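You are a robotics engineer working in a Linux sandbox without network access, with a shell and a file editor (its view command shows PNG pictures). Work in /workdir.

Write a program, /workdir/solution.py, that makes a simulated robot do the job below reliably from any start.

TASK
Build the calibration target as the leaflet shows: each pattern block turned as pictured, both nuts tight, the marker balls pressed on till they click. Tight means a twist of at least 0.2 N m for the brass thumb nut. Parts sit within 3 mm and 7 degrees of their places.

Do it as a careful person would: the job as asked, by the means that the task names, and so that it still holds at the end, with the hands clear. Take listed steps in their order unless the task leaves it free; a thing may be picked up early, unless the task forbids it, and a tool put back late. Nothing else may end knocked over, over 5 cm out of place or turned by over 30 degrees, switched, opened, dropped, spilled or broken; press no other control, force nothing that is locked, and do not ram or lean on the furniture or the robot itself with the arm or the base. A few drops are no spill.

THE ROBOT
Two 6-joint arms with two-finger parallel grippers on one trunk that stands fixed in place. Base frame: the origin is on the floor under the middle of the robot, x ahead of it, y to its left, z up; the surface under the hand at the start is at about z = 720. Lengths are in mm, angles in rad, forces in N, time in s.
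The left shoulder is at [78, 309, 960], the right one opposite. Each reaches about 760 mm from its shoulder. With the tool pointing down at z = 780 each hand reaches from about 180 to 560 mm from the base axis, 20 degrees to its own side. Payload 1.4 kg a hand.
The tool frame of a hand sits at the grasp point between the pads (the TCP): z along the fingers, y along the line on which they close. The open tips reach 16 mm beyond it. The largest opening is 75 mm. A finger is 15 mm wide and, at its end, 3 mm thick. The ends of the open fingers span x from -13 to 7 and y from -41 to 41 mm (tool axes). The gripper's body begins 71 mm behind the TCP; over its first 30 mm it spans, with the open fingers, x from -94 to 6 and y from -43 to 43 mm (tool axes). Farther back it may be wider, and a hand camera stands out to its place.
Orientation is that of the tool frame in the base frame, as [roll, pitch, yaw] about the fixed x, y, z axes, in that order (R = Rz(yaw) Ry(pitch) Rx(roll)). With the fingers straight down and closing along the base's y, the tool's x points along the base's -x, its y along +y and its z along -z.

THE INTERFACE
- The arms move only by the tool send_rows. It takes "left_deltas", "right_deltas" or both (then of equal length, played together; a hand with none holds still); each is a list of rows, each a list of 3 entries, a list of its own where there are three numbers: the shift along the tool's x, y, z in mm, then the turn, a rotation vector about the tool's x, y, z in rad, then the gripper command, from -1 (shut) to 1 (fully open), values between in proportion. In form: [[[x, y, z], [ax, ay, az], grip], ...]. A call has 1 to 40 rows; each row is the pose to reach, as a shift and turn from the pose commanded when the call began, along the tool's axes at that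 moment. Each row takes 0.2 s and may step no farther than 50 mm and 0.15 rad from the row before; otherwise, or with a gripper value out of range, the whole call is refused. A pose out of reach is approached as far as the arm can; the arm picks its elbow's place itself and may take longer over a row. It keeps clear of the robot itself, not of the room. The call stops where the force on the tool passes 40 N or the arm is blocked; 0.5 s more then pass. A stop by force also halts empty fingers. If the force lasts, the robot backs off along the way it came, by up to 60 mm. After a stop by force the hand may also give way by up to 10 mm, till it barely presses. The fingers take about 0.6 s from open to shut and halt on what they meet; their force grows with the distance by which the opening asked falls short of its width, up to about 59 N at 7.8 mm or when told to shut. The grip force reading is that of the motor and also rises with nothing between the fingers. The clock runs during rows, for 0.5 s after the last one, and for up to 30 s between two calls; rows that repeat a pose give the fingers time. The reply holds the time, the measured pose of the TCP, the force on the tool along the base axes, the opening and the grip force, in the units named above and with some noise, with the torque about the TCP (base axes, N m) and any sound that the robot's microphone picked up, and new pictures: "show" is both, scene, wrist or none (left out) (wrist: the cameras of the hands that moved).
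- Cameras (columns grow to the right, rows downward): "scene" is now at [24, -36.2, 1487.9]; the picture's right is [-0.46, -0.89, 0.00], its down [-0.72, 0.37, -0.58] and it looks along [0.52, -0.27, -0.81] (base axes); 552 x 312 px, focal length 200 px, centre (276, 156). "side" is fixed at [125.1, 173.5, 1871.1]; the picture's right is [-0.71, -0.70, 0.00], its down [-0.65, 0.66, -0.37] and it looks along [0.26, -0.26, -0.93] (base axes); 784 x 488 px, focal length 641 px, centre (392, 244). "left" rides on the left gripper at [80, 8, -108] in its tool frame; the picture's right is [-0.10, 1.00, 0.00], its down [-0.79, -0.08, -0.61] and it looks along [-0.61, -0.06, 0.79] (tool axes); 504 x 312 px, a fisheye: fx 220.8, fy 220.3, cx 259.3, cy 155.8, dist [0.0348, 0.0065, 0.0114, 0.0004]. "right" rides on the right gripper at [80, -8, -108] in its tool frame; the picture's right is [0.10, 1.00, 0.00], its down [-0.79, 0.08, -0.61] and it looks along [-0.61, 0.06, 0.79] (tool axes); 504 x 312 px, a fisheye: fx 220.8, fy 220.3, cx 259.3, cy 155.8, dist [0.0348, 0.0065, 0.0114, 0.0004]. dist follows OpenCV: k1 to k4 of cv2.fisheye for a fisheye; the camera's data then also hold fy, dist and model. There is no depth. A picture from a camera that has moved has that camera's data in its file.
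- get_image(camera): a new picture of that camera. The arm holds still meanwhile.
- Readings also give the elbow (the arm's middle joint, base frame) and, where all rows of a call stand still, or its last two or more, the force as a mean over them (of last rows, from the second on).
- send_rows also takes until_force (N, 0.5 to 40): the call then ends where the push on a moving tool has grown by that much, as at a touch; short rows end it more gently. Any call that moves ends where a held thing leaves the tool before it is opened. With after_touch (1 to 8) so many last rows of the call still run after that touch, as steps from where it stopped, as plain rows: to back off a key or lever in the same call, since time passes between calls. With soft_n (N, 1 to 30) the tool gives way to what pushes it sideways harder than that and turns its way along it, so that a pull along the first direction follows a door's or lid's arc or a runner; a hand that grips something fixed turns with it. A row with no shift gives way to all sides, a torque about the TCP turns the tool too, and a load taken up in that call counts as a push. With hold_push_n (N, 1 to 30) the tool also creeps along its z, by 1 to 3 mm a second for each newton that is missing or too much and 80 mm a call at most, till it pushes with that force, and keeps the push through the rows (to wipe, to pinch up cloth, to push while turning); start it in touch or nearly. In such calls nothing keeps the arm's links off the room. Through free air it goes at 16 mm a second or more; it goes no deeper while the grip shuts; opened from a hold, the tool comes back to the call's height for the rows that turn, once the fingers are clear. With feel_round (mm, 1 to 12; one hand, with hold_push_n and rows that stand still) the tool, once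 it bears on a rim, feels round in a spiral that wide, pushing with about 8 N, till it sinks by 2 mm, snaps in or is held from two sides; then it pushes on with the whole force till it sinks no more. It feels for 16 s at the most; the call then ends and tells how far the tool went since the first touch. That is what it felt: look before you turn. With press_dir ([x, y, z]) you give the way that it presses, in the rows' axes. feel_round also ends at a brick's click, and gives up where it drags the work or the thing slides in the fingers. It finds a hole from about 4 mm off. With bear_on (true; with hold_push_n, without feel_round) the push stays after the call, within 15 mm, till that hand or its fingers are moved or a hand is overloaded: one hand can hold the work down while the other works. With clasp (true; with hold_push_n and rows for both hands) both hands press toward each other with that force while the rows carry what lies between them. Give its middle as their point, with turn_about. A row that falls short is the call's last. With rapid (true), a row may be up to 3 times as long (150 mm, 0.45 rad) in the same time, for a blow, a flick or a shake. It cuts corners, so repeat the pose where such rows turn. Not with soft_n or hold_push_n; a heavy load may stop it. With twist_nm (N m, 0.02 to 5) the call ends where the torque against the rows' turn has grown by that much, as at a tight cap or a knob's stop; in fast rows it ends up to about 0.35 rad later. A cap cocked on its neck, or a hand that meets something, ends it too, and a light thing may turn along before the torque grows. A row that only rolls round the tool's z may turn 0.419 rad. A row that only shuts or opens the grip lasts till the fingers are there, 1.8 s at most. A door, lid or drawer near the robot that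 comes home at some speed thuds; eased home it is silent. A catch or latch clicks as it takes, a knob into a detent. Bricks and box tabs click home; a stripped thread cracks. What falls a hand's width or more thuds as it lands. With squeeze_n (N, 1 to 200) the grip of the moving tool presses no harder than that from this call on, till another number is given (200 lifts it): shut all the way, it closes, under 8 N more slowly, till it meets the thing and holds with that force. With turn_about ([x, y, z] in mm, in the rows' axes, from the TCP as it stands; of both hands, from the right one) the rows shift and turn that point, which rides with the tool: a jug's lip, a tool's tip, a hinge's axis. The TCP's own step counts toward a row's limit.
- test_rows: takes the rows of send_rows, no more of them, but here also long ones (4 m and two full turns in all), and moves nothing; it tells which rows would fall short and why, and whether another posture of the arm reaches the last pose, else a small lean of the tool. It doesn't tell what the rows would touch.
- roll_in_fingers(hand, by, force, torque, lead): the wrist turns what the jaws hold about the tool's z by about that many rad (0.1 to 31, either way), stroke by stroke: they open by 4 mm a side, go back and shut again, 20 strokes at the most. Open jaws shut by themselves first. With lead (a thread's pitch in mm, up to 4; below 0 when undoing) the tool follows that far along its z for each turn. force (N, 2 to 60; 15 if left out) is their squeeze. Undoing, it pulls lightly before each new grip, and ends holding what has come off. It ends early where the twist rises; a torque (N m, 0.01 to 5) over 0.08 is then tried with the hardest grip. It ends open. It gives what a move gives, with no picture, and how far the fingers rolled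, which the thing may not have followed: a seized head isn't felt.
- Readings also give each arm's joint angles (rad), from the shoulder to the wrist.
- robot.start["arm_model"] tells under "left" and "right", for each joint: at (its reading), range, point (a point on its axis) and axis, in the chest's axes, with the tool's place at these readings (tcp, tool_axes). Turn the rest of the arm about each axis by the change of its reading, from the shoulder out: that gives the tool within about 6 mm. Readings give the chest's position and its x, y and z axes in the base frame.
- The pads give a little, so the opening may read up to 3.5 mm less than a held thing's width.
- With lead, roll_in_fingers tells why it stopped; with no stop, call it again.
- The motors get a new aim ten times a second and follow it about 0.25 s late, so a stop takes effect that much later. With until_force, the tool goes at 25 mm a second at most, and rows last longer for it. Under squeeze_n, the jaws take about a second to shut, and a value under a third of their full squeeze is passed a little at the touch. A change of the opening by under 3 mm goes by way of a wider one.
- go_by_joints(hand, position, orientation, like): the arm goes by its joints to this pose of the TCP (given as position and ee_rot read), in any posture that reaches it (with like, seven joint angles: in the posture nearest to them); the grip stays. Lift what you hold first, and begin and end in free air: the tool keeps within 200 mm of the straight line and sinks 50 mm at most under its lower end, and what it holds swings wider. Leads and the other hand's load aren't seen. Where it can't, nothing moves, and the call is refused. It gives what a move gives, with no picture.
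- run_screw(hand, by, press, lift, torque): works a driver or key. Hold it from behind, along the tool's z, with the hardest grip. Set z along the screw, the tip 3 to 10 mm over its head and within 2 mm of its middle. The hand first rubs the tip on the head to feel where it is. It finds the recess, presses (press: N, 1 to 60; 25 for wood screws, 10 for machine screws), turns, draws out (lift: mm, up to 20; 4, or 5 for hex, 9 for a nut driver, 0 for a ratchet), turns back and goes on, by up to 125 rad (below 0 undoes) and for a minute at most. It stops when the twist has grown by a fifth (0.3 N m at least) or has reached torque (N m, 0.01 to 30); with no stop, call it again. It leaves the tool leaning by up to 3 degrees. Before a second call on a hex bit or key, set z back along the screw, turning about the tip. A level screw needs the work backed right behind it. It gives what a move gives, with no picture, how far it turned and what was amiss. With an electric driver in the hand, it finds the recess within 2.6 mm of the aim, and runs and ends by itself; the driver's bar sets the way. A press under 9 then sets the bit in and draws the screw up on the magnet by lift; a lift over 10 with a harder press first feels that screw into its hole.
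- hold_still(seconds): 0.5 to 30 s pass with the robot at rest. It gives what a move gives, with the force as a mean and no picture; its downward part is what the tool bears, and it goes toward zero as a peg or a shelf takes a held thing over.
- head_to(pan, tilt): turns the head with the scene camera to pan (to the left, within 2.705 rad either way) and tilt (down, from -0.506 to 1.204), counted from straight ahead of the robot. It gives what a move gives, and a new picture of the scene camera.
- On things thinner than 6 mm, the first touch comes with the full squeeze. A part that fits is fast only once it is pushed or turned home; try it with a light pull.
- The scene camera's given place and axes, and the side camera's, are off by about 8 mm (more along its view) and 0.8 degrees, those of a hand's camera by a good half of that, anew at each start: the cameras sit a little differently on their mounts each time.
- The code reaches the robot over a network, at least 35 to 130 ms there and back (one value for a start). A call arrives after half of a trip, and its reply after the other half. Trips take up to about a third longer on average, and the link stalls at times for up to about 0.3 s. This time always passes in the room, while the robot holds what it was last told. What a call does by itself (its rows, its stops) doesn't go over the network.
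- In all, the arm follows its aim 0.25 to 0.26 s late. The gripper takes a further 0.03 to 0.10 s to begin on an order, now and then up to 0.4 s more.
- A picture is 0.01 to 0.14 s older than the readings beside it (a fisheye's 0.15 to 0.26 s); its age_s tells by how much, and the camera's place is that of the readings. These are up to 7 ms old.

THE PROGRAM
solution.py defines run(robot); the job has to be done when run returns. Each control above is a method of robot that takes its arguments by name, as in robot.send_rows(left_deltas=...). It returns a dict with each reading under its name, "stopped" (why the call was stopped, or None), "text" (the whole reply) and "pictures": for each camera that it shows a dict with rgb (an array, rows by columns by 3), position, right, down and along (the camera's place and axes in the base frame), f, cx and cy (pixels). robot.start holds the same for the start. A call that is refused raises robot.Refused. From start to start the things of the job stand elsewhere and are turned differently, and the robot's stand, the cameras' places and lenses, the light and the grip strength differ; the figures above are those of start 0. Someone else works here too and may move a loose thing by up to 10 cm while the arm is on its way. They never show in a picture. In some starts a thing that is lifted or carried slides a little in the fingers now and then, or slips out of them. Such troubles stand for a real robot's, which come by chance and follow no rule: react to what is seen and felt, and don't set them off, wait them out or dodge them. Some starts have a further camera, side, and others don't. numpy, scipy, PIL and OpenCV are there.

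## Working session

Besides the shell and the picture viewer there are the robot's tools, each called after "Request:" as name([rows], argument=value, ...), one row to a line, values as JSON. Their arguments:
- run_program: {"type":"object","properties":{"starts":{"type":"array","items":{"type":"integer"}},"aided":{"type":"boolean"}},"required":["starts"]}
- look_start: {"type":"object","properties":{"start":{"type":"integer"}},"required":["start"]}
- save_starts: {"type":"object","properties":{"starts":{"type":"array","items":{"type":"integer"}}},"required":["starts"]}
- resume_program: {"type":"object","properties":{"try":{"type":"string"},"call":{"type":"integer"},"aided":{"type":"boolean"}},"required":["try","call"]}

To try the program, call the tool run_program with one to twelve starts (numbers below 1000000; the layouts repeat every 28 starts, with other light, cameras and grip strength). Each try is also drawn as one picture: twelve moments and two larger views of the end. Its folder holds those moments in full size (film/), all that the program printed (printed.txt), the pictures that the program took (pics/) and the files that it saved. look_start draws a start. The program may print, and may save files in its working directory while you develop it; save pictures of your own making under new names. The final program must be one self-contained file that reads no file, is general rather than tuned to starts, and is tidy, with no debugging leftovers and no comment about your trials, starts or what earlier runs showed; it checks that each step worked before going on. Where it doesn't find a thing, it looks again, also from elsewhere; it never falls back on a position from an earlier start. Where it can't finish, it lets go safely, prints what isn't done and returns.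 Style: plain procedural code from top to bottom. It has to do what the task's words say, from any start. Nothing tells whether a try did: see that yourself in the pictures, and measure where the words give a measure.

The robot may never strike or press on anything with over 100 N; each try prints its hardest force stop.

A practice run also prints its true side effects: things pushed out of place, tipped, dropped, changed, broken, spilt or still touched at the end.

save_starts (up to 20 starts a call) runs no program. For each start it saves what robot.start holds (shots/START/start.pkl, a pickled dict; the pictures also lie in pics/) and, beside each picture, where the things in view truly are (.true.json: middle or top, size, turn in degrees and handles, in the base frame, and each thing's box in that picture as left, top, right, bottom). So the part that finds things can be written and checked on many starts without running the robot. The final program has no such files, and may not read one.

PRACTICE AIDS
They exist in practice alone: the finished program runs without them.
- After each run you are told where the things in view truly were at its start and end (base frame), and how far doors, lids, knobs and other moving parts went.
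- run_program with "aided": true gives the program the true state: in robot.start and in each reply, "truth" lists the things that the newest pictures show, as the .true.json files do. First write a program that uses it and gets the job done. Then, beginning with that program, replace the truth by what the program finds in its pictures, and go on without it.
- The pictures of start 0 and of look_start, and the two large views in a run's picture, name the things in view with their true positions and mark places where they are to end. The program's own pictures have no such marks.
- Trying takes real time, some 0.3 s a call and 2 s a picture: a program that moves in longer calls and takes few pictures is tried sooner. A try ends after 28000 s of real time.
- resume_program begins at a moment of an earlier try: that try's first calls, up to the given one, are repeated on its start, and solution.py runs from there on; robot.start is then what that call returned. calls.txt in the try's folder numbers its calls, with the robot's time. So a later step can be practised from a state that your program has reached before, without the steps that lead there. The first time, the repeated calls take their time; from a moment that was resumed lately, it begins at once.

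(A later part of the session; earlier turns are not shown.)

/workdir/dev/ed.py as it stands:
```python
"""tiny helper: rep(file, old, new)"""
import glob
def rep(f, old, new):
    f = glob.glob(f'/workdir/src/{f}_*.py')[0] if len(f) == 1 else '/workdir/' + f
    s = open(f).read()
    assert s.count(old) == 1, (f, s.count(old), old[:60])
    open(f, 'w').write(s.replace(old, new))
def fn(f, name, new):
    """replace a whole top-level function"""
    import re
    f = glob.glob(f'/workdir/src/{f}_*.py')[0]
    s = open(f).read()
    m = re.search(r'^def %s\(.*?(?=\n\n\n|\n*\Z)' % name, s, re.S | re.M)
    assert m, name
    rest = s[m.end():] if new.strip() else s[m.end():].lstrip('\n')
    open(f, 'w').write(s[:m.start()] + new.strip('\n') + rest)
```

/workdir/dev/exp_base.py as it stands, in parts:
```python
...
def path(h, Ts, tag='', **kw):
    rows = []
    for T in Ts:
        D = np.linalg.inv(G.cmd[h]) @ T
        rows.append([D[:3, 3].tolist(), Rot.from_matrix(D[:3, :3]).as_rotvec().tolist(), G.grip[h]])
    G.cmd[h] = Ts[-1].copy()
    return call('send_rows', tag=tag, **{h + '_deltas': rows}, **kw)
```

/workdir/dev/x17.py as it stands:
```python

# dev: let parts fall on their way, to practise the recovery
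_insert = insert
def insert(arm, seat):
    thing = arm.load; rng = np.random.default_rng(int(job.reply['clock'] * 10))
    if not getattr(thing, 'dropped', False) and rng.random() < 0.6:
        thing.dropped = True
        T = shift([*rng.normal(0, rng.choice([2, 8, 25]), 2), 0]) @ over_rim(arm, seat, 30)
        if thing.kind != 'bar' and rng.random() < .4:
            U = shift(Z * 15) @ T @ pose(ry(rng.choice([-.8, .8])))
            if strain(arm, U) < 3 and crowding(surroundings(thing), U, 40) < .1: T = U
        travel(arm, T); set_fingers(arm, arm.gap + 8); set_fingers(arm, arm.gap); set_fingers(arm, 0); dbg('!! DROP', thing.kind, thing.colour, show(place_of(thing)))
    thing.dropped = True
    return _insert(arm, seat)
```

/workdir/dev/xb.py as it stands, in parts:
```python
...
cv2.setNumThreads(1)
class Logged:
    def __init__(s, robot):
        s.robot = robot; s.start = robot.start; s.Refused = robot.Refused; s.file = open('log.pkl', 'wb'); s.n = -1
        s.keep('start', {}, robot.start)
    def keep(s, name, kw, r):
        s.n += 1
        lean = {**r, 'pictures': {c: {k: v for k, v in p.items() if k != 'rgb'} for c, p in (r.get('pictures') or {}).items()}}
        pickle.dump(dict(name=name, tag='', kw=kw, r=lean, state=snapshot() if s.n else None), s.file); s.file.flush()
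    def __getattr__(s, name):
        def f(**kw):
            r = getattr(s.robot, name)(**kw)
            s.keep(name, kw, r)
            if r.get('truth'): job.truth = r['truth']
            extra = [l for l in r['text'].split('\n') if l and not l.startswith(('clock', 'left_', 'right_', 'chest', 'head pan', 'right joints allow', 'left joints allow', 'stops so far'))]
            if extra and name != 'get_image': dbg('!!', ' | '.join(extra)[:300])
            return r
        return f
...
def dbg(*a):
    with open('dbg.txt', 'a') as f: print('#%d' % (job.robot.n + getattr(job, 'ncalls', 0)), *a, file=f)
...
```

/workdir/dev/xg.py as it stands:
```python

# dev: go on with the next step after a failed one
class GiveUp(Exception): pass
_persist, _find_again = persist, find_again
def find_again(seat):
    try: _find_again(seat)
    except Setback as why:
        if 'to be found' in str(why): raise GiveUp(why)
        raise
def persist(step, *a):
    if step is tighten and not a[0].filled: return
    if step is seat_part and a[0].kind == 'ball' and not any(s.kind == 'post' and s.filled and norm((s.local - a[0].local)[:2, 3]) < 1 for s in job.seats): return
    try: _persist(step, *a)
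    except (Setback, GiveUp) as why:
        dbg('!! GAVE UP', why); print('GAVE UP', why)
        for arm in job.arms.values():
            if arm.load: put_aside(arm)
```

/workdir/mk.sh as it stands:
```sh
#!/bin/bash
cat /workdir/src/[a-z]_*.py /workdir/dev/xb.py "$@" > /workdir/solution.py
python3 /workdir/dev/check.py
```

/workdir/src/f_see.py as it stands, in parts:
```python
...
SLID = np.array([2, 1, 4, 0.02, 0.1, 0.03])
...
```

Request:
run_program(starts=[140,141,145,152])

```text
start 140: the program ran to its end; ended at 4592 s after 1918 calls; force stops 174, the hardest at 60 N; side effects: none; picture: runs/032_start140/film.png
truly, at the start (base frame, mm): green pattern block middle [347.0, -465.0, 732.0], turned 56.0 degrees; white pattern block middle [650.0, -399.0, 732.0], turned 141.0 degrees; orange pattern block middle [371.0, -94.0, 732.0], turned -137.0 degrees; purple pattern block middle [461.0, -332.0, 732.0], turned -144.0 degrees; yellow pattern block middle [353.0, -226.0, 732.0], turned 154.0 degrees; striped scale bar middle [311.0, 26.0, 727.0], turned 96.0 degrees; round bubble level middle [518.0, -382.0, 729.0], turned 163.0 degrees; blue marker post middle [594.0, 195.0, 773.0], turned -2.0 degrees; red marker post middle [597.0, 301.0, 761.0], turned -2.0 degrees; black marker post middle [590.0, 89.0, 786.0], turned -2.0 degrees; red marker post middle [596.0, 248.0, 761.0], turned -2.0 degrees; blue marker post middle [592.0, 142.0, 773.0], turned -2.0 degrees; brass thumb nut middle [348.0, -158.0, 728.0], turned -36.0 degrees; brass thumb nut middle [561.0, -293.0, 728.0], turned -4.0 degrees; marker ball middle [534.0, 303.0, 744.0], turned -2.0 degrees; marker ball middle [532.0, 250.0, 744.0], turned -2.0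 degrees
truly, at the end (base frame, mm): green pattern block middle [329.0, 85.0, 736.0], turned -156.0 degrees; white pattern block middle [383.0, -21.0, 754.0], turned -131.0 degrees; orange pattern block middle [374.0, -71.0, 750.0], turned -116.0 degrees; purple pattern block middle [221.0, -2.0, 736.0], turned -49.0 degrees; yellow pattern block middle [455.0, -300.0, 732.0], turned -156.0 degrees; striped scale bar middle [510.0, -11.0, 742.0], turned 14.0 degrees; round bubble level middle [518.0, -382.0, 729.0], turned 163.0 degrees; blue marker post middle [681.0, 179.0, 773.0], turned 3.0 degrees; red marker post middle [677.0, 285.0, 761.0], turned 3.0 degrees; black marker post middle [686.0, 73.0, 786.0], turned 2.0 degrees; red marker post middle [679.0, 232.0, 761.0], turned 3.0 degrees; blue marker post middle [684.0, 126.0, 773.0], turned 2.0 degrees; brass thumb nut middle [434.0, -77.0, 746.0], turned -127.0 degrees; brass thumb nut middle [299.0, -136.0, 755.0], turned 58.0 degrees; marker ball middle [614.0, 282.0, 744.0], turned 9.0 degrees; marker ball middle [617.0, 229.0, 744.0], turned 3.0 degrees
 the block has slipped out
setback: the left arm was stopped
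setback: the left arm was stopped
setback: the left arm was stopped
setback: the left arm was stopped
setback: the left arm was stopped
setback: the left arm was stopped
setback: the left arm was stopped
GAVE UP too many setbacks
setback: the hand doesn't get to its place
setback: the hand doesn't get to its place
setback: the hand doesn't get to its place
setback: the yellow block has moved
setback: the hand doesn't get to its place
setback: the yellow block has moved
setback: the hand doesn't get to its place
setback: the yellow block has moved
GAVE UP too many setbacks
setback: the hand doesn't get to its place
setback: the hand doesn't get to its place
setback: the hand doesn't get to its place
setback: the hand doesn't get to its place
setback: the hand doesn't get to its place
setback: the hand doesn't get to its place
setback: the hand doesn't get to its place
setback: the hand doesn't get to its place
GAVE UP too many setbacks
setback: the left arm was stopped
setback: the left arm was stopped
setback: the left arm was stopped
setback: the left arm was stopped
setback: the left arm was stopped
setback: the left arm was stopped
setback: the left arm was stopped
setback: the left arm was stopped
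GAVE UP too many setbacks
setback: the left arm was stopped
setback: the left arm was stopped
setback: the left arm was stopped
setback: the left arm was stopped
setback: the left arm was stopped
setback: the left arm was stopped
setback: the left arm was stopped
setback: the left arm was stopped
GAVE UP too many setbacks
setback: the left arm was stopped
setback: the left arm was stopped
setback: the left arm was stopped
setback: the left arm was stopped
setback: the left arm was stopped
setback: the left arm was stopped
setback: the left arm was stopped
setback: the left arm was stopped
GAVE UP too many setbacks
setback: the left arm was stopped
setback: the left arm was stopped
setback: the left arm was stopped
setback: the left arm was stopped
setback: the left arm was stopped
setback: the left arm was stopped
setback: the left arm was stopped
setback: the left arm was stopped
GAVE UP too many setbacks
setback: the left arm was stopped
setback: the left arm was stopped
setback: the left arm was stopped
setback: the left arm was stopped
setback: the left arm was stopped
setback: the left arm was stopped
setback: the left arm was stopped
setback: the left arm was stopped
GAVE UP too many setbacks

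start 141: the program ran to its end; ended at 13340 s after 3940 calls; force stops 0; side effects: none; picture: runs/032_start141/film.png
truly, at the start (base frame, mm): green pattern block middle [396.0, -400.0, 732.0], turned 96.0 degrees; white pattern block middle [384.0, 83.0, 732.0], turned -109.0 degrees; orange pattern block middle [559.0, -202.0, 732.0], turned 65.0 degrees; purple pattern block middle [360.0, 17.0, 732.0], turned -13.0 degrees; yellow pattern block middle [378.0, -80.0, 732.0], turned 101.0 degrees; striped scale bar middle [291.0, -199.0, 727.0], turned -94.0 degrees; round bubble level middle [559.0, -320.0, 729.0], turned -122.0 degrees; blue marker post middle [490.0, 319.0, 773.0], turned 16.0 degrees; red marker post middle [460.0, 421.0, 761.0], turned 16.0 degrees; black marker post middle [520.0, 217.0, 786.0], turned 16.0 degrees; red marker post middle [475.0, 370.0, 761.0], turned 16.0 degrees; blue marker post middle [505.0, 268.0, 773.0], turned 16.0 degrees; brass thumb nut middle [507.0, -255.0, 728.0], turned -74.0 degrees; brass thumb nut middle [477.0, -201.0, 728.0], turned -43.0 degrees; marker ball middle [399.0, 403.0, 744.0], turned 16.0 degrees; marker ball middle [414.0, 352.0, 744.0], turned 16.0 degrees
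truly, at the end (base frame, mm): green pattern block middle [396.0, -400.0, 732.0], turned 96.0 degrees; white pattern block middle [379.0, 181.0, 732.0], turned -90.0 degrees; orange pattern block middle [559.0, -202.0, 732.0], turned 65.0 degrees; purple pattern block middle [252.0, 59.0, 732.0], turned -90.0 degrees; yellow pattern block middle [399.0, -196.0, 732.0], turned -30.0 degrees; striped scale bar middle [383.0, 39.0, 750.0], turned -139.0 degrees; round bubble level middle [559.0, -320.0, 729.0], turned -122.0 degrees; blue marker post middle [490.0, 319.0, 773.0], turned 16.0 degrees; red marker post middle [460.0, 421.0, 761.0], turned 16.0 degrees; black marker post middle [520.0, 217.0, 786.0], turned 16.0 degrees; red marker post middle [475.0, 370.0, 761.0], turned 16.0 degrees; blue marker post middle [505.0, 268.0, 773.0], turned 16.0 degrees; brass thumb nut middle [507.0, -255.0, 728.0], turned -74.0 degrees; brass thumb nut middle [447.0, 43.0, 741.0], turned 127.0 degrees; marker ball middle [399.0, 403.0, 744.0], turned 16.0 degrees; marker ball middle [414.0, 352.0, 744.0], turned 16.0 degrees
tback: the plate isn't to be found
setback: the plate isn't to be found
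setback: the plate isn't to be found
setback: the plate isn't to be found
setback: the plate isn't to be found
setback: the plate isn't to be found
GAVE UP too many setbacks
setback: the plate isn't to be found
setback: the plate isn't to be found
setback: the plate isn't to be found
setback: the plate isn't to be found
setback: the plate isn't to be found
setback: the plate isn't to be found
setback: the plate isn't to be found
setback: the plate isn't to be found
GAVE UP too many setbacks
setback: the plate isn't to be found
setback: the plate isn't to be found
setback: the plate isn't to be found
setback: the plate isn't to be found
setback: the plate isn't to be found
setback: the plate isn't to be found
setback: the plate isn't to be found
setback: the plate isn't to be found
GAVE UP too many setbacks
setback: the plate isn't to be found
setback: the plate isn't to be found
setback: the plate isn't to be found
setback: the plate isn't to be found
setback: the plate isn't to be found
setback: the plate isn't to be found
setback: the plate isn't to be found
setback: the plate isn't to be found
GAVE UP too many setbacks
setback: the plate isn't to be found
setback: the plate isn't to be found
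setback: the plate isn't to be found
setback: the plate isn't to be found
setback: the plate isn't to be found
setback: the plate isn't to be found
setback: the plate isn't to be found
setback: the plate isn't to be found
GAVE UP too many setbacks
setback: the plate isn't to be found
setback: the plate isn't to be found
setback: the plate isn't to be found
setback: the plate isn't to be found
setback: the plate isn't to be found
setback: the plate isn't to be found
setback: the plate isn't to be found
setback: the plate isn't to be found
GAVE UP too many setbacks
setback: the plate isn't to be found
setback: the plate isn't to be found
setback: the plate isn't to be found
setback: the plate isn't to be found
setback: the plate isn't to be found
setback: the plate isn't to be found
setback: the plate isn't to be found
setback: the plate isn't to be found
GAVE UP too many setbacks
setback: the plate isn't to be found
setback: the plate isn't to be found
setback: the plate isn't to be found
setback: the plate isn't to be found
setback: the plate isn't to be found
setback: the plate isn't to be found
setback: the plate isn't to be found
setback: the plate isn't to be found
GAVE UP too many setbacks

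start 145: the program ran to its end; ended at 3545 s after 1442 calls; force stops 1, the hardest at 40 N; side effects: none; picture: runs/032_start145/film.png
truly, at the start (base frame, mm): green pattern block middle [300.0, -107.0, 732.0], turned -77.0 degrees; white pattern block middle [563.0, -428.0, 732.0], turned -67.0 degrees; orange pattern block middle [644.0, -432.0, 732.0], turned -80.0 degrees; purple pattern block middle [384.0, -349.0, 732.0], turned 168.0 degrees; yellow pattern block middle [667.0, -326.0, 732.0], turned -157.0 degrees; striped scale bar middle [339.0, 34.0, 727.0], turned 11.0 degrees; round bubble level middle [517.0, -293.0, 729.0], turned -111.0 degrees; blue marker post middle [504.0, 227.0, 773.0], turned 6.0 degrees; red marker post middle [494.0, 333.0, 761.0], turned 6.0 degrees; black marker post middle [515.0, 122.0, 786.0], turned 6.0 degrees; red marker post middle [499.0, 280.0, 761.0], turned 6.0 degrees; blue marker post middle [510.0, 175.0, 773.0], turned 6.0 degrees; brass thumb nut middle [325.0, -390.0, 728.0], turned -75.0 degrees; brass thumb nut middle [462.0, -216.0, 728.0], turned 120.0 degrees; marker ball middle [430.0, 326.0, 744.0], turned 6.0 degrees; marker ball middle [435.0, 273.0, 744.0], turned 6.0 degrees
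truly, at the end (base frame, mm): green pattern block middle [389.0, 22.0, 746.0], turned -91.0 degrees; white pattern block middle [388.0, -23.0, 746.0], turned -91.0 degrees; orange pattern block middle [387.0, -69.0, 746.0], turned -91.0 degrees; purple pattern block middle [426.0, -123.0, 764.0], turned -1.0 degrees; yellow pattern block middle [386.0, -160.0, 754.0], turned 7.0 degrees; striped scale bar middle [437.0, -70.0, 741.0], turned -91.0 degrees; round bubble level middle [506.0, -100.0, 743.0], turned -81.0 degrees; blue marker post middle [491.0, 32.0, 777.0], turned -16.0 degrees; red marker post middle [473.0, -177.0, 740.0], turned -19.0 degrees; black marker post middle [491.0, -56.0, 790.0], turned -29.0 degrees; red marker post middle [512.0, -12.0, 765.0], turned -13.0 degrees; blue marker post middle [446.0, -339.0, 763.0], turned 109.0 degrees; brass thumb nut middle [435.0, -159.0, 755.0], turned -43.0 degrees; brass thumb nut middle [438.0, 17.0, 755.0], turned 72.0 degrees; marker ball middle [430.0, 326.0, 744.0], turned 6.0 degrees; marker ball middle [491.0, 32.0, 829.0], turned -17.0 degrees
setback: the nut has slipped out
setback: the nut has slipped out
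setback: the block has slipped out
setback: the right hand was stopped
setback: the block doesn't sit right
setback: the block has slipped out
setback: no way to grip the block
setback: no way to grip the block
setback: no way to grip the block
setback: no way to grip the block
setback: no way to grip the block
setback: no way to grip the block
setback: no way to grip the block
GAVE UP too many setbacks
setback: the block has slipped out
setback: no way to grip the block
setback: the left hand was stopped
setback: the hand doesn't get to its place
setback: the yellow block has moved
setback: the yellow block has moved
setback: the right hand was stopped
setback: the yellow block has moved
GAVE UP too many setbacks
setback: the post has slipped out
setback: the post has slipped out
setback: no way to grip the post
setback: no way to grip the post
setback: no way to grip the post
setback: no way to grip the post
setback: no way to grip the post
setback: no way to grip the post
setback: no way to grip the post
GAVE UP too many setbacks
setback: the post has slipped out
setback: the post has slipped out
setback: the ball has slipped out
setback: no way to grip the ball
GAVE UP the pearl ball isn't to be found

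start 152: the program ran to its end; ended at 2218 s after 930 calls; force stops 7, the hardest at 42 N; side effects: cal post2 is still touched; picture: runs/032_start152/film.png
truly, at the start (base frame, mm): green pattern block middle [315.0, -207.0, 732.0], turned 104.0 degrees; white pattern block middle [613.0, -278.0, 732.0], turned 11.0 degrees; orange pattern block middle [537.0, -229.0, 732.0], turned 101.0 degrees; purple pattern block middle [377.0, -108.0, 732.0], turned -76.0 degrees; yellow pattern block middle [456.0, -318.0, 732.0], turned 98.0 degrees; striped scale bar middle [283.0, 2.0, 727.0], turned -64.0 degrees; round bubble level middle [462.0, -231.0, 729.0], turned -120.0 degrees; blue marker post middle [428.0, 288.0, 773.0], turned 7.0 degrees; red marker post middle [415.0, 393.0, 761.0], turned 7.0 degrees; black marker post middle [442.0, 183.0, 786.0], turned 7.0 degrees; red marker post middle [422.0, 341.0, 761.0], turned 7.0 degrees; blue marker post middle [435.0, 235.0, 773.0], turned 7.0 degrees; brass thumb nut middle [624.0, -187.0, 728.0], turned -161.0 degrees; brass thumb nut middle [413.0, -47.0, 728.0], turned 79.0 degrees; marker ball middle [351.0, 385.0, 744.0], turned 7.0 degrees; marker ball middle [358.0, 332.0, 744.0], turned 7.0 degrees
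truly, at the end (base frame, mm): green pattern block middle [400.0, 79.0, 746.0], turned -91.0 degrees; white pattern block middle [399.0, 34.0, 746.0], turned -91.0 degrees; orange pattern block middle [397.0, -12.0, 746.0], turned -91.0 degrees; purple pattern block middle [397.0, -58.0, 746.0], turned -91.0 degrees; yellow pattern block middle [396.0, -103.0, 746.0], turned -91.0 degrees; striped scale bar middle [430.0, -29.0, 745.0], turned -91.0 degrees; round bubble level middle [517.0, -42.0, 743.0], turned -116.0 degrees; blue marker post middle [520.0, -120.0, 777.0], turned -31.0 degrees; red marker post middle [415.0, 393.0, 761.0], turned 7.0 degrees; black marker post middle [277.0, 336.0, 927.0], turned 70.0 degrees; red marker post middle [496.0, -80.0, 765.0], turned -172.0 degrees; blue marker post middle [435.0, 240.0, 774.0], turned 5.0 degrees; brass thumb nut middle [388.0, -189.0, 734.0], turned 76.0 degrees; brass thumb nut middle [352.0, -303.0, 733.0], turned -147.0 degrees; marker ball middle [351.0, 385.0, 744.0], turned 7.0 degrees; marker ball middle [358.0, 332.0, 744.0], turned 7.0 degrees
setback: the white bar has moved
setback: the bar has slipped out
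setback: no way to grip the bar
setback: no way to grip the bar
setback: no way to grip the bar
setback: no way to grip the bar
setback: no way to grip the bar
setback: no way to grip the bar
GAVE UP too many setbacks
setback: the nut has slipped out
setback: the hand doesn't get to its place
setback: the hand doesn't get to its place
setback: the hand doesn't get to its place
setback: the hand doesn't get to its place
setback: the hand doesn't get to its place
setback: the hand doesn't get to its place
setback: the hand doesn't get to its place
GAVE UP too many setbacks
setback: the nut has slipped out
setback: the brass nut has moved
setback: no way to grip the nut
setback: the brass nut has moved
setback: no way to grip the nut
setback: no way to grip the nut
setback: no way to grip the nut
setback: no way to grip the nut
GAVE UP too many setbacks
setback: the block has slipped out
setback: the block has slipped out
setback: the level has slipped out
setback: the post has slipped out
setback: no way to grip the post
setback: the post doesn't line up
setback: the left hand was stopped
setback: the left hand was stopped
setback: the left hand was stopped
setback: the left hand was stopped
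setback: the left hand was stopped
setback: the left hand was stopped
setback: the left hand was stopped
GAVE UP too many setbacks
stopped: no place to put the post down
not done: black post, red post, blue post, pearl ball, pearl ball, pearl ball, pearl ball, pearl ball
while letting go: no place to put the post down
```

```bash
cd /workdir
cat tmp/a.txt | cut -c1-100 | tail -14; grep -c FAIL tmp/b.txt; wc -l tmp/b.txt; cat dev/d.sh; cat > dev/e.sh <<'E'
#!/bin/bash
# e.sh RUN_START from to : main events
f=$(ls -d /workdir/runs/0${1%_*}_start${1#*_})
awk -v a=${2:-0} -v b=${3:-99999} '{n=substr($1,2)+0} n>=a && n<=b' $f/dbg.txt | grep -E "MOVE|DROP|SETBACK|FOUND|fallen|PULL|RAKE|GAVE|RETRY|SLID|!!" | sed 's/  */ /g; s/clock.*//' | cut -c1-${4:-130}
E
chmod +x dev/e.sh; dev/e.sh 32_141 | head -40
```

```text
31_112 worst 7 baw:33/19/18 blg:40 blo:28 blp:45 bly:44 blw:32 lel:65 nub:68/62 nub:62
31_113 worst 12 baw:28/17 blg:28 blo:26 blp:39 bly:31 blw:40 lel:63 nub:61/65 nub:61
27_3 worst 14 baw:23 blg:38 blo:22/12/4 blp:38 bly:35 blw:21 lel:62 nub:68/60 nub:60
27_4 worst 11 baw:39/19/21 blg:42 blo:28/14/6 blp:35 bly:35 blw:43 lel:63 nub:65/65 nub:65
27_5 worst 12 baw:32 blg:34 blo:14 blp:39 bly:33 blw:37 lel:66 nub:68/64 nub:64
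27_8 worst 13 baw:34/19/20 blg:33 blo:31/5 blp:36 bly:34 blw:45 lel:55 nub:67/64 nub:64
27_12 worst 18 baw:34/19/21 blg:35 blo:34 blp:40 bly:35 blw:40 lel:56 nub:57/56 nub:56
27_15 worst 12 baw:42/25/25 blg:44 blo:40/6 blp:40 bly:43 blw:54 lel:68 nub:68/60 nub:60/15
27_16 worst 9 baw:21/14 blg:33 blo:20 blp:44 bly:37 blw:37 lel:56 nub:57/56 nub:56
27_18 worst 10 baw:45/23/25 blg:42 blo:34 blp:41 bly:32 blw:22 lel:59 nub:67/59 nub:59
27_20 worst 13 baw:41/24/22 blg:47 blo:33 blp:37 bly:40 blw:44 lel:67 nub:64/56 nub:56
27_22 worst 5 baw:34/20/18 blg:41 blo:30/5 blp:50 bly:39 blw:43 lel:61 nub:56/55 nub:55
27_25 worst 13 baw:28/18/18 blg:43 blo:30/5 blp:39 bly:38 blw:38 lel:61 nub:61/61 nub:61
27_27 worst 12 baw:32/19/19 blg:44 blo:30 blp:45 bly:42 blw:36 lel:61 nub:66/66 nub:66/17
0
28 tmp/b.txt
#!/bin/bash
# d.sh RUN_START from to [all]
f=$(python3 -c "import sys;sys.path.insert(0,'/workdir/dev');import glob;a='$1'.split('_');print(glob.glob(f'/workdir/runs/{int(a[0]):03d}_*start{a[1]}')[0])")/dbg.txt
awk -v a=$2 -v b=$3 '{n=substr($1,2)+0; if(n>=a&&n<=b)print}' $f | { if [ -z "$4" ]; then grep -v '^#[0-9]*     '; else cat; fi; } | sed 's/  */ /g; s/\[ /[/g' | cut -c1-190
#36 MOVE block white left 0.2 tilt 16 [390.3 84.5 -17.7] -> [385. 183.2 720. ] 
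#53 MOVE block purple right 0.24 tilt 16 [368.1 19.3 77.8] -> [260. 8.2 720. ] 
#58 SETBACK the purple block has moved
#59 MOVE block purple left 0.27 tilt 16 [400.8 102.3 77.7] -> [260. 58.2 720. ] 
#76 MOVE block yellow right 0.26 tilt 16 [ 388.5 -72.6 -167.6] -> [ 410. -191.8 720. ] 
#93 PULL [547.8 6.3 720. 0. 0. 0.7] [425. 0. 720. 0. 0. 0.5]
#105 MOVE bar white right 0.28 tilt 16 [ 299.1 -198. 176.8] -> [432.5 0.4 735.7] 
#118 !! DROP bar white [428.9 -3.4 788.2 0.4 0.9 178.5]
#119 SETBACK the bar has slipped out
#127 fallen bar 5708/95 5341/110 5075/170 4026/69 3459/162 [418.4 -3.4 751. ]
#127 FOUND bar [ 425.4 -3.5 751.7 -132.2 -0. 120.3] off 37.1
#127 SETBACK no way to grip the bar
#134 fallen bar 5780/112 5642/99 5610/111 5559/119 5530/173 5266/69 4999/95 4913/159 [421.1 -23.5 748. ]
#134 FOUND bar [ 427.6 -23.6 750.6 -0.3 -112.3 -1.2] off 50.2
#134 SETBACK no way to grip the bar
#141 fallen bar 6087/98 5838/112 5419/122 4932/64 [418.2 -7.1 751.4]
#141 FOUND bar [ 425.2 -7.2 752.3 -134.5 0.1 117.9] off 38.8
#141 SETBACK no way to grip the bar
#148 fallen bar 5870/117 5856/105 5756/108 5645/75 5602/164 5525/120 5293/76 4283/71 [422.3 -15.6 747.7]
#148 FOUND bar [ 428.5 -15.7 750.9 -0.7 -117.4 -0.6] off 44.1
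#148 SETBACK no way to grip the bar
#155 fallen bar 5846/178 5816/99 5566/77 5524/161 5312/177 4944/110 [420.9 -3.2 737.7]
#155 FOUND bar [ 421.1 -3.3 744.7 -179.4 1.3 2.4] off 49.9
#155 SETBACK no way to grip the bar
#162 fallen bar 6014/110 5888/103 5885/68 5823/172 [421.1 -3.5 746.9]
#162 FOUND bar [ 427.7 -3.6 749.2 -146.4 0.4 103.2] off 35.9
#162 SETBACK no way to grip the bar
#169 fallen bar 6056/110 5825/100 5584/164 5508/77 5361/109 5250/71 [421.2 -4. 746.4]
#169 FOUND bar [ 427.8 -4.1 748.8 -146.6 0.4 102.8] off 35.9
#169 SETBACK no way to grip the bar
#170 !! GAVE UP too many setbacks
#170 MOVE nut brass right 0.36 tilt 25 [ 488.2 -197.1 0. ] -> [433.8 88.1 748.9] 
#230 SETBACK the plate doesn't show where it was
#268 SETBACK the plate isn't to be found
#304 SETBACK the plate isn't to be found
#340 SETBACK the plate isn't to be found
#376 SETBACK the plate isn't to be found
#412 SETBACK the plate isn't to be found
#448 SETBACK the plate isn't to be found
#484 SETBACK the plate isn't to be found
```

```bash
cd /workdir; dev/e.sh 32_140 | head -60
```

```text
#36 MOVE bar white left 0.25 tilt 16 [313.5 23.5 5.8] -> [285. 31.6 720. ] 
#53 MOVE nut brass right 0.19 tilt 16 [ 350.2 -160.8 -0. ] -> [ 285. -118.4 720. ] 
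#70 MOVE block orange right 0.3 tilt 16 [374.2 -97.9 -47.5] -> [ 410. -393.4 720. ] 
#86 MOVE block yellow right 0.18 tilt 16 [ 352.4 -229.3 -117.1] -> [ 360. -318.4 720. ] 
#102 PULL [ 542.3 -103.8 720. 0. 0. -0.2] [ 425. -120. 720. 0. 0. -0.5]
#114 MOVE bar white right 0.18 tilt 16 [284.8 30.7 -0.3] -> [ 429.5 -119.9 735.2] 
#129 !! DROP bar white [ 428.6 -120.2 788.4 -0.1 0.4 -1.4]
#130 SETBACK the bar has slipped out
#138 fallen bar 7234/108 6846/73 6294/95 6125/100 6031/111 5928/112 5831/85 5665/96 [ 409.8 -122.9 748.1]
#138 FOUND bar [ 416.4 -123.2 750.3 -144.4 1.7 104.3] off 43.8
#138 SETBACK no way to grip the bar
#145 fallen bar 6755/97 6188/115 5120/83 4780/65 4760/113 [ 408.4 -121.7 747.2]
#145 FOUND bar [ 415.3 -122. 748. -1.3 -96.5 -2.5] off 42.7
#145 SETBACK no way to grip the bar
#152 fallen bar 4870/63 4682/62 [ 410.9 -119.6 750.7]
#152 FOUND bar [ 404.7 -119.3 747.5 2.1 62.7 -0.9] off 34.3
#152 SETBACK no way to grip the bar
#159 fallen bar 6373/68 6360/97 6163/97 5957/83 5662/121 4856/112 4530/65 4502/119 [ 410.7 -123. 747.2]
#159 FOUND bar [ 404.2 -122.8 744.6 1.9 68.1 -1. ] off 35.1
#159 SETBACK no way to grip the bar
#166 fallen bar 6192/68 6166/113 5926/66 5926/110 5740/98 5307/73 4817/64 [ 410.5 -120.7 748.4]
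#166 FOUND bar [ 404.1 -120.4 745.7 1.2 67.8 -1.7] off 35.1
#166 SETBACK no way to grip the bar
#173 fallen bar 6362/97 6112/110 5294/67 4696/76 4641/68 [ 408.4 -121.9 747.5]
#173 FOUND bar [ 415.4 -122.2 748.4 -133.6 1.5 117.4] off 43.5
#173 SETBACK no way to grip the bar
#180 fallen bar 6284/88 5374/105 5323/114 5251/74 5201/94 5107/64 5101/116 4964/117 [ 407.6 -120.7 746.6]
#180 FOUND bar [ 414.6 -121. 746.4 -124.2 2. 127.8] off 41.9
#180 SETBACK no way to grip the bar
#181 !! GAVE UP too many setbacks
#181 MOVE nut brass right 0.14 tilt 16 [ 282.7 -119.1 30.1] -> [432.6 -30.5 748.7] 
#191 !! stopped in row 26 (right hand): the held thing left the tool; the commanded pose is now the measured one
#192 SETBACK the right arm was stopped
#200 fallen nut 1716/150 1714/36 1699/34 1694/149 1676/40 1673/39 1629/0 1624/0 [383.9 -19.6 746.9]
#200 FOUND nut [ 383.6 -24.3 755. -113.8 -107.1 -30.9] off 83.7
#200 MOVE nut brass right 4.58 tilt -11 [383.6 -24.3 -30.9] -> [305.3 73.5 732.4] 
#211 SETBACK the grip missed the nut
#213 MOVE nut brass right 4.55 tilt -11 [383.4 -24.5 -28.5] -> [305.3 73.5 732.4] 
#242 fallen nut 1239/90 1237/91 1209/90 856/79 813/88 783/90 [314.3 87.1 732.7]
#242 FOUND nut [319.1 95.2 732.7 46.6 -81.2 46.4] off 190.5
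#242 MOVE nut brass right 1.61 tilt 49 [319.1 95.2 46.4] -> [410. 106.6 720. ] 
#267 fallen nut 1941/0 1934/0 1931/0 1931/0 1923/0 1920/0 1917/0 1917/0 [411.6 107. 728.9]
#267 FOUND nut [411.6 107. 720. 0. 0. 17.8] off 144.5
#267 MOVE nut brass left 0.21 tilt 25 [411.6 107. 17.8] -> [433.7 -32. 747.8] 
#298 SETBACK the nut doesn't sit right
#306 fallen nut 1826/0 1825/8 1822/0 1821/0 1819/6 1817/0 1812/0 1810/8 [434.2 -31.7 764.7]
#306 FOUND nut [434.1 -31.7 755.3 0.1 -0. 148.3] off 1.6
#726 SETBACK the plate doesn't show where it was
#768 SETBACK the grip missed the nut
#776 SETBACK the grip missed the nut
#784 SETBACK the grip missed the nut
#792 SETBACK the grip missed the nut
#800 SETBACK the grip missed the nut
#808 SETBACK the grip missed the nut
#816 SETBACK the grip missed the nut
#818 !! GAVE UP too many setbacks
#818 MOVE nut brass right 0.15 tilt 16 [ 560.9 -300.7 -0. ] -> [ 301.4 -137.7 748.7] 
#943 MOVE block green right 0.24 tilt 16 [ 344.5 -471.6 146.5] -> [426.8 -1.7 733.8] 
#957 !! DROP block green [381.4 14.4 770.2 -0.2 -0. -57.3]
#958 SETBACK the block has slipped out
```

```bash
cd /workdir; python3 - <<'E'
import sys; sys.path.insert(0,'dev')
from ed import *
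rep('dev/xb.py',"        def f(**kw):\n","        def f(**kw):\n            if s.n > CAP: raise SystemExit\n")
rep('dev/xb.py',"class Logged:","CAP = 1500\nclass Logged:")
E
dev/e.sh 32_140 957 1130 170| head -30; echo; dev/e.sh 32_152 0 2000 | grep -v "fallen bar\|FOUND bar" | awk '!/no way to grip the bar/' | head -70
```

```text
#957 !! DROP block green [381.4 14.4 770.2 -0.2 -0. -57.3]
#958 SETBACK the block has slipped out
#966 fallen block 2660/178 2657/176 2337/117 1693/0 1688/0 1635/3 1632/0 1597/4 [285.9 71.5 732.1]
#973 fallen block 4176/179 4057/179 3460/170 3328/106 3244/160 3062/160 2394/0 2387/0 [286.9 70.4 733.5]
#973 FOUND block [ 287.1 70.4 745.5 84.4 -157.6 -0.4] off 195.5
#973 MOVE block green left 102.77 tilt 50 [287.1 70.4 -0.4] -> [295.4 62.6 735.7] 
#996 fallen block 2915/90 2837/90 [286.4 55.9 737.7]
#996 FOUND block [276. 49.9 737.6 -23.5 87.3 23.8] off 172.4
#996 MOVE block green left 1.1 tilt -40 [276. 49.9 23.8] -> [285. 56.6 720. ] 
#999 !! left hand out of reach, approached as far as the arm can: row 27 (row 27: joint 4 at its end (1 is at the shoulder); short by 3.0 mm and 0.035 rad)
#1000 SETBACK the left hand was stopped
#1001 MOVE block green left 1.21 tilt -41 [ 274.3 50.1 -110.7] -> [285. 56.6 720. ] 
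#1024 fallen block 4031/179 3986/179 3921/177 3295/158 3183/107 2976/134 2964/162 2910/155 [284.2 57.7 734.1]
#1024 FOUND block [ 284.2 57.9 746.1 90. -155.2 1. ] off 194.3
#1024 MOVE block green left 102.75 tilt 50 [284.2 57.9 1. ] -> [295.4 62.6 735.7] 
#1047 fallen block 2814/91 2807/91 2727/89 2716/89 [284.3 58.2 739.1]
#1047 FOUND block [294.8 64.1 739.3 81.4 -47.3 -47.1] off 175.9
#1047 MOVE block green left 1.82 tilt 16 [294.8 64.1 -47.1] -> [324.6 75.6 735.7] 
#1071 fallen block 3210/89 2608/91 [333.7 83.5 737.8]
#1071 FOUND block [323.5 77.3 737.6 -80.1 45.4 -46.2] off 145.3
#1071 MOVE block green left 1.15 tilt -40 [323.5 77.3 -46.2] -> [360. 106.6 720. ] 
#1076 !! the left forearm leant on something, up to 15 N
#1078 !! left hand out of reach, approached as far as the arm can: row 2 (row 2: joint 4, 5 at its end (1 is at the shoulder); short by 8.0 mm and 0.07 rad) | the left fo
#1079 !! the left forearm leant on something, up to 6 N
#1079 SETBACK the left hand was stopped
#1080 !! the left forearm leant on something, up to 31 N | stopped in row 7 (left hand): the force on the tool passed its limit at 43 N (the readings are from after the s
#1081 MOVE block green left 1.27 tilt -40 [ 319.3 77.8 -111.6] -> [285. 56.6 720. ] 
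#1082 !! the left forearm leant on something, up to 37 N | hardest press of base, trunk or arm so far: 31 N | stopped in row 6 (left hand): the force on the tool passed i
#1083 !! the left forearm leant on something, up to 7 N | hardest press of base, trunk or arm so far: 31 N
#1083 SETBACK the left arm was stopped

#36 MOVE bar white left 0.27 tilt 8 [268.5 0.7 25.6] -> [260. 11. 720.] 
#53 MOVE nut brass right 0.25 tilt 16 [398.3 -48.8 0. ] -> [ 285. -114. 720.] 
#70 MOVE block purple right 0.19 tilt 16 [ 361.3 -109.8 13.4] -> [ 360. -214. 720.] 
#86 PULL [526.1 -3.8 720. 0. 0. -0.1] [425. -15. 720. 0. 0. -0.7]
#98 MOVE bar white right 0.23 tilt 16 [260.7 10.1 0. ] -> [430.6 -15.3 735.9] 
#102 SETBACK the white bar has moved
#103 MOVE bar white right 0.24 tilt 16 [264.4 80.1 -0.2] -> [427. -16. 733.3] 
#116 !! DROP bar white [429.5 -19.5 787.3 0.2 1. -1.4]
#117 SETBACK the bar has slipped out
#161 !! GAVE UP too many setbacks
#161 MOVE nut brass left 0.14 tilt 16 [ 282.5 -115.2 45.2] -> [432.8 69.8 749. ] 
#175 !! DROP nut brass [427.9 74.8 786.7 0.4 0.8 73.2]
#176 SETBACK the nut has slipped out
#184 fallen nut 937/91 932/91 920/88 917/89 915/87 908/90 714/104 698/82 [378.4 127.2 733.3]
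#190 fallen nut 1570/89 1541/88 1541/88 1198/64 1194/98 1155/94 [378.3 127.9 734.5]
#190 FOUND nut [374.8 119.2 734.4 -84.2 -57. -85.5] off 104.2
#190 MOVE nut brass right 2.5 tilt 34 [374.8 119.2 -85.5] -> [ 330.3 -305.9 732.4] 
#214 fallen nut 1181/91 846/87 [ 332.4 -316.1 735.6]
#214 FOUND nut [ 327.4 -308.2 735.8 93.7 -51.3 91.6] off 419.5
#214 MOVE nut brass right 1.46 tilt -42 [ 327.4 -308.2 91.6] -> [285. -39. 720.] 
#228 SETBACK the hand doesn't get to its place
#229 MOVE nut brass right 1.46 tilt -42 [ 323.8 -309.6 90.8] -> [285. -39. 720.] 
#243 SETBACK the hand doesn't get to its place
#244 MOVE nut brass right 1.46 tilt -42 [ 322.7 -307.3 92.4] -> [285. -39. 720.] 
#258 SETBACK the hand doesn't get to its place
#259 MOVE nut brass right 1.46 tilt -42 [ 323. -308.7 91.3] -> [285. -39. 720.] 
#273 SETBACK the hand doesn't get to its place
#274 MOVE nut brass right 1.46 tilt -43 [ 322.7 -308.6 91.2] -> [285. -39. 720.] 
#288 SETBACK the hand doesn't get to its place
#289 MOVE nut brass right 1.46 tilt -43 [ 322.5 -307. 91.7] -> [285. -39. 720.] 
#303 SETBACK the hand doesn't get to its place
#304 MOVE nut brass right 1.47 tilt -43 [ 323.2 -308.8 90.6] -> [285. -39. 720.] 
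#318 SETBACK the hand doesn't get to its place
#319 !! GAVE UP too many setbacks
#319 MOVE nut brass right 0.33 tilt 33 [ 608.9 -189.8 0. ] -> [ 423.9 -114. 744.9] 
#334 !! DROP nut brass [ 420.6 -112.7 785.6 -0.6 1. 28.7]
#335 SETBACK the nut has slipped out
#343 fallen nut 554/56 529/134 522/65 520/129 520/78 506/44 493/79 492/73 [ 370.6 -198.5 733.9]
#349 fallen nut 1153/54 1143/126 1142/128 1140/51 1132/127 1117/53 1099/127 1074/48 [ 370.9 -199.7 732.7]
#349 FOUND nut [ 370. -207.2 727.2 -45.2 -40. -89. ] off 121.2
#349 MOVE nut brass right 2.8 tilt -9 [ 370. -207.2 -89. ] -> [285. -14. 720.] 
#351 SETBACK the brass nut has moved
#358 fallen nut 903/131 863/130 802/48 796/46 724/122 641/56 541/0 534/0 [ 370.3 -200.9 734.1]
#358 FOUND nut [ 370. -193.9 740.3 100.8 -96.3 45.9] off 138.6
#358 SETBACK no way to grip the nut
#365 fallen nut 978/129 924/131 864/121 831/50 831/55 823/48 559/0 548/0 [ 370.1 -201. 735.1]
#365 FOUND nut [ 370.1 -193.7 741.1 97.2 -97. 46. ] off 138.1
#365 MOVE nut brass right 104.8 tilt 17 [ 370.1 -193.7 46. ] -> [269.4 -89. 732.4] 
#369 SETBACK the brass nut has moved
#376 fallen nut 871/129 831/129 814/46 797/50 555/0 544/0 [ 370.3 -201. 733.6]
#376 FOUND nut [ 369.8 -193.7 739.6 101.2 -94. 47.9] off 138.2
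#376 SETBACK no way to grip the nut
#383 fallen nut 904/130 895/128 839/47 807/48 729/137 709/40 587/0 578/0 [ 370.2 -200.9 734.7]
#383 FOUND nut [ 370.1 -193.7 740.7 98.6 -96.5 46.2] off 138.1
#383 SETBACK no way to grip the nut
#390 fallen nut 1056/130 1050/129 1040/130 924/123 851/45 847/49 819/49 761/55 [ 369.9 -201.2 735.3]
#390 FOUND nut [ 369.4 -194. 741.4 101.7 -94.6 47.1] off 138.8
#390 SETBACK no way to grip the nut
#397 fallen nut 938/129 898/126 888/46 883/127 873/49 841/50 800/52 615/0 [ 370.3 -201.2 734.3]
#397 FOUND nut [ 369.7 -193.9 740.3 101.7 -93.4 48.3] off 138.6
#397 SETBACK no way to grip the nut
#398 !! GAVE UP too many setbacks
#398 MOVE block green right 0.38 tilt 25 [ 297.7 -205.6 -166.4] -> [383.8 71.2 733.2] 
#421 MOVE block white right 0.47 tilt 25 [ 596. -282.8 100.3] -> [ 510. -314. 720.] 
#439 MOVE block white right 0.63 tilt 16 [ 510.9 -313.9 59.7] -> [383.5 21.4 729.3] 
#462 MOVE block orange right 0.26 tilt 16 [ 517.6 -246. -169.5] -> [379.6 -17.2 735.4] 
#476 !! DROP block orange [366.9 -31. 770.7 0. 0.5 -1.4]
#477 SETBACK the block has slipped out
#485 fallen block 4387/0 4383/0 4382/0 4245/1 4238/2 4229/2 3732/0 3720/0 [376.1 -32. 755.2]
#485 FOUND block [376.1 -32. 743.2 0. 0.2 13.1] off 15.6
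```

```bash
cd /workdir; dev/e.sh 32_145 0 2000 | grep -v fallen | cut -c1-110 | head -100
```

```text
#36 MOVE bar white left 0.28 tilt 16 [333.5 38.6 101.6] -> [285. 30.4 720. ] 
#54 MOVE nut brass right 0.26 tilt 16 [ 460.2 -212.5 0. ] -> [ 435. -269.6 720. ] 
#71 PULL [588.7 -92.8 720. 0. 0. 1.1] [425. -60. 720. 0. 0. 0.3]
#86 MOVE bar white right 0.2 tilt 16 [284.1 28.2 -0.3] -> [432.4 -64.7 735.6] 
#115 MOVE nut brass right 0.2 tilt 25 [ 433.2 -270.8 -15. ] -> [435.2 24.2 748.9] 
#128 !! DROP nut brass [438.7 33. 810.9 22.8 -39.4 28.7]
#129 SETBACK the nut has slipped out
#144 FOUND nut [387. 42.3 742.9 34.2 -33. 87.5] off 62.2
#144 MOVE nut brass left 0.51 tilt -2 [387. 42.3 87.5] -> [310. 130.4 720. ] 
#166 FOUND nut [314.5 129.3 720. 0. 0. -68.9] off 165.1
#166 MOVE nut brass left 0.15 tilt 16 [314.5 129.3 -68.9] -> [437. 23.6 748. ] 
#189 RETRY nut [-0. -0. -0.]
#309 MOVE nut brass right 0.08 tilt 16 [ 322. -388.7 0. ] -> [ 436. -154.1 749.1] 
#323 !! DROP nut brass [ 433.9 -152.2 788.7 0.1 1.2 60.2]
#324 SETBACK the nut has slipped out
#332 FOUND nut [ 434.6 -154.4 754.3 -0. -0. -103. ] off 1.4
#434 MOVE block green left 0.19 tilt 16 [ 296.7 -102.1 14. ] -> [386.1 26.3 734.1] 
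#448 !! DROP block green [385.9 26.1 770.2 0.1 0.8 -0.1]
#449 SETBACK the block has slipped out
#457 FOUND block [399.3 11.3 744.8 0. -0.1 6. ] off 22.8
#457 MOVE block green left 0.17 tilt 16 [399.3 11.3 6. ] -> [386.3 26.5 734.1] 
#482 MOVE block white right 0.64 tilt 25 [ 562.9 -423.2 24.4] -> [386.7 -19.8 734.8] 
#506 MOVE block orange right 0.68 tilt 41 [ 645. -425.5 -76. ] -> [384.5 -63.9 735.6] 
#511 !! right hand out of reach, approached as far as the arm can: row 6 (row 6: joint 4, 6 at its end (1 is a
#512 SETBACK the right hand was stopped
#513 MOVE block orange right 0.63 tilt 41 [ 643.8 -429.8 9.9] -> [384.5 -63.9 735.6] 
#542 SETBACK the block doesn't sit right
#549 FOUND block [384.6 -65. 733.9 0. 0.2 -0.1] off 1.7
#549 MOVE block purple right 0.14 tilt 16 [ 380.8 -346.4 -101.6] -> [ 384.3 -111.4 735. ] 
#562 !! DROP block purple [ 380.7 -127.6 787.9 -46.4 0.9 -0.2]
#563 SETBACK the block has slipped out
#571 FOUND block [ 409.8 -132.1 757.6 -58.1 82.1 83.1] off 48.2
#571 SETBACK no way to grip the block
#578 FOUND block [ 410. -132.3 757. -57.7 82.5 83.9] off 47.9
#578 SETBACK no way to grip the block
#585 FOUND block [ 409.9 -132.2 757.1 -57.7 82.4 84.8] off 47.8
#585 SETBACK no way to grip the block
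#592 FOUND block [ 409.8 -132.1 757.4 -20. -114.9 -118.2] off 47.9
#592 SETBACK no way to grip the block
#599 FOUND block [ 409.9 -132.4 757.2 -57.4 82.1 83.7] off 47.9
#599 SETBACK no way to grip the block
#606 FOUND block [ 409.7 -132.3 757.7 -58. 82.7 83.9] off 48.3
#606 SETBACK no way to grip the block
#613 FOUND block [ 409.7 -132.3 757.4 -57.8 82.6 84.2] off 48.0
#613 SETBACK no way to grip the block
#614 !! GAVE UP too many setbacks
#614 MOVE block yellow right 0.75 tilt 41 [ 665.7 -318.4 -65.8] -> [ 383.6 -157.9 734.3] 
#627 !! DROP block yellow [ 381.4 -168.3 770. 0.1 0.5 -0.1]
#628 SETBACK the block has slipped out
#636 FOUND block [ 383.7 -166.8 752.6 -8.1 -108.2 -102.7] off 26.5
#636 SETBACK no way to grip the block
#643 FOUND block [ 383.4 -167.7 754.4 -7.3 -108.4 -103.8] off 28.4
#643 MOVE block yellow left 2.9 tilt 56 [ 383.4 -167.7 -103.8] -> [285. 130.4 720. ] 
#649 !! left hand out of reach, approached as far as the arm can: row 18 (row 18: the arm would meet the robot
#650 SETBACK the left hand was stopped
#651 MOVE block yellow right 4.6 tilt 10 [ 382.9 -173.1 33.5] -> [ 435. -381.6 735.7] 
#666 SETBACK the hand doesn't get to its place
#667 MOVE block yellow right 3.42 tilt 18 [ 383.5 -170.6 32.1] -> [ 435. -381.6 735.7] 
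#669 SETBACK the yellow block has moved
#676 FOUND block [ 387.4 -166.8 752.9 -49. -86.1 -76.4] off 26.9
#676 MOVE block yellow right 4.23 tilt -9 [ 387.4 -166.8 -76.4] -> [ 441. -334.2 735.7] 
#678 SETBACK the yellow block has moved
#685 FOUND block [ 387.3 -166.1 751.8 -48.5 -85.8 -78.2] off 26.0
#685 MOVE block yellow right 4.94 tilt 26 [ 387.3 -166.1 -78.2] -> [310. 143.4 735.7] 
#690 !! stopped in row 12 (right hand): the force on the tool passed its limit at 40 N (the readings are from 
#691 SETBACK the right hand was stopped
#692 !! stopped in row 4 (right hand): the held thing left the tool; the commanded pose is now the measured on
#693 MOVE block yellow right 4.29 tilt -7 [ 387.5 -167.3 -78.1] -> [ 435. -381.6 735.7] 
#695 SETBACK the yellow block has moved
#696 !! GAVE UP too many setbacks
#696 MOVE level lime right 0.2 tilt 25 [ 516. -287.1 -0. ] -> [505.1 -95.5 734.7] 
#715 MOVE post blue left 0.77 tilt 24 [506.1 180.9 6.4] -> [486.7 37.8 734.4] 
#729 !! DROP post blue [506.3 41.4 782. 0.4 0.1 -15.8]
#730 SETBACK the post has slipped out
#738 FOUND post [505.9 40.2 731.4 0.1 -0.3 35.4] off 213.4
#738 MOVE post blue right 0.54 tilt 33 [505.9 40.2 35.4] -> [ 507.4 -173.2 733. ] 
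#764 MOVE post red left 0.91 tilt 41 [488.4 339.1 6.1] -> [ 484. -133.8 733.3] 
#780 !! DROP post red [ 479.8 -136.2 779.5 0.1 0.3 -46.5]
#781 SETBACK the post has slipped out
#790 FOUND post [ 495.9 -141.7 738.4 62.4 -73.2 62.6] off 62.3
#790 SETBACK no way to grip the post
#797 FOUND post [ 496.4 -143.6 736.2 62.1 -72.5 63.1] off 64.7
#797 SETBACK no way to grip the post
#804 FOUND post [ 496.5 -143.9 736.6 62.3 -73.1 62.7] off 65.0
#804 SETBACK no way to grip the post
#811 FOUND post [ 496.3 -143.5 736.5 62.7 -73.3 62.7] off 64.9
#811 SETBACK no way to grip the post
#818 FOUND post [ 496.5 -143.1 736.2 62.5 -73. 62.8] off 64.8
#818 SETBACK no way to grip the post
#825 FOUND post [ 496.4 -143.5 736.3 62.6 -73.1 62.8] off 65.1
#825 SETBACK no way to grip the post
#832 FOUND post [ 496.5 -143.2 736.1 62.8 -73.1 62.8] off 64.9
#832 SETBACK no way to grip the post
#833 !! GAVE UP too many setbacks
#833 MOVE post black left 0.67 tilt 32 [510.8 131.7 6.8] -> [487.3 -50.5 733.5] 
#847 !! DROP post black [488.6 -48.4 780.2 0.7 0.3 -15.6]
#848 SETBACK the post has slipped out
#854 !! heard: thud
#863 FOUND post [596.1 26.7 722.7 7.4 -77.5 9.2] off 119.7
#863 MOVE post black right 8.08 tilt 28 [596.1 26.7 9.2] -> [285. 182.9 725.7] 
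```

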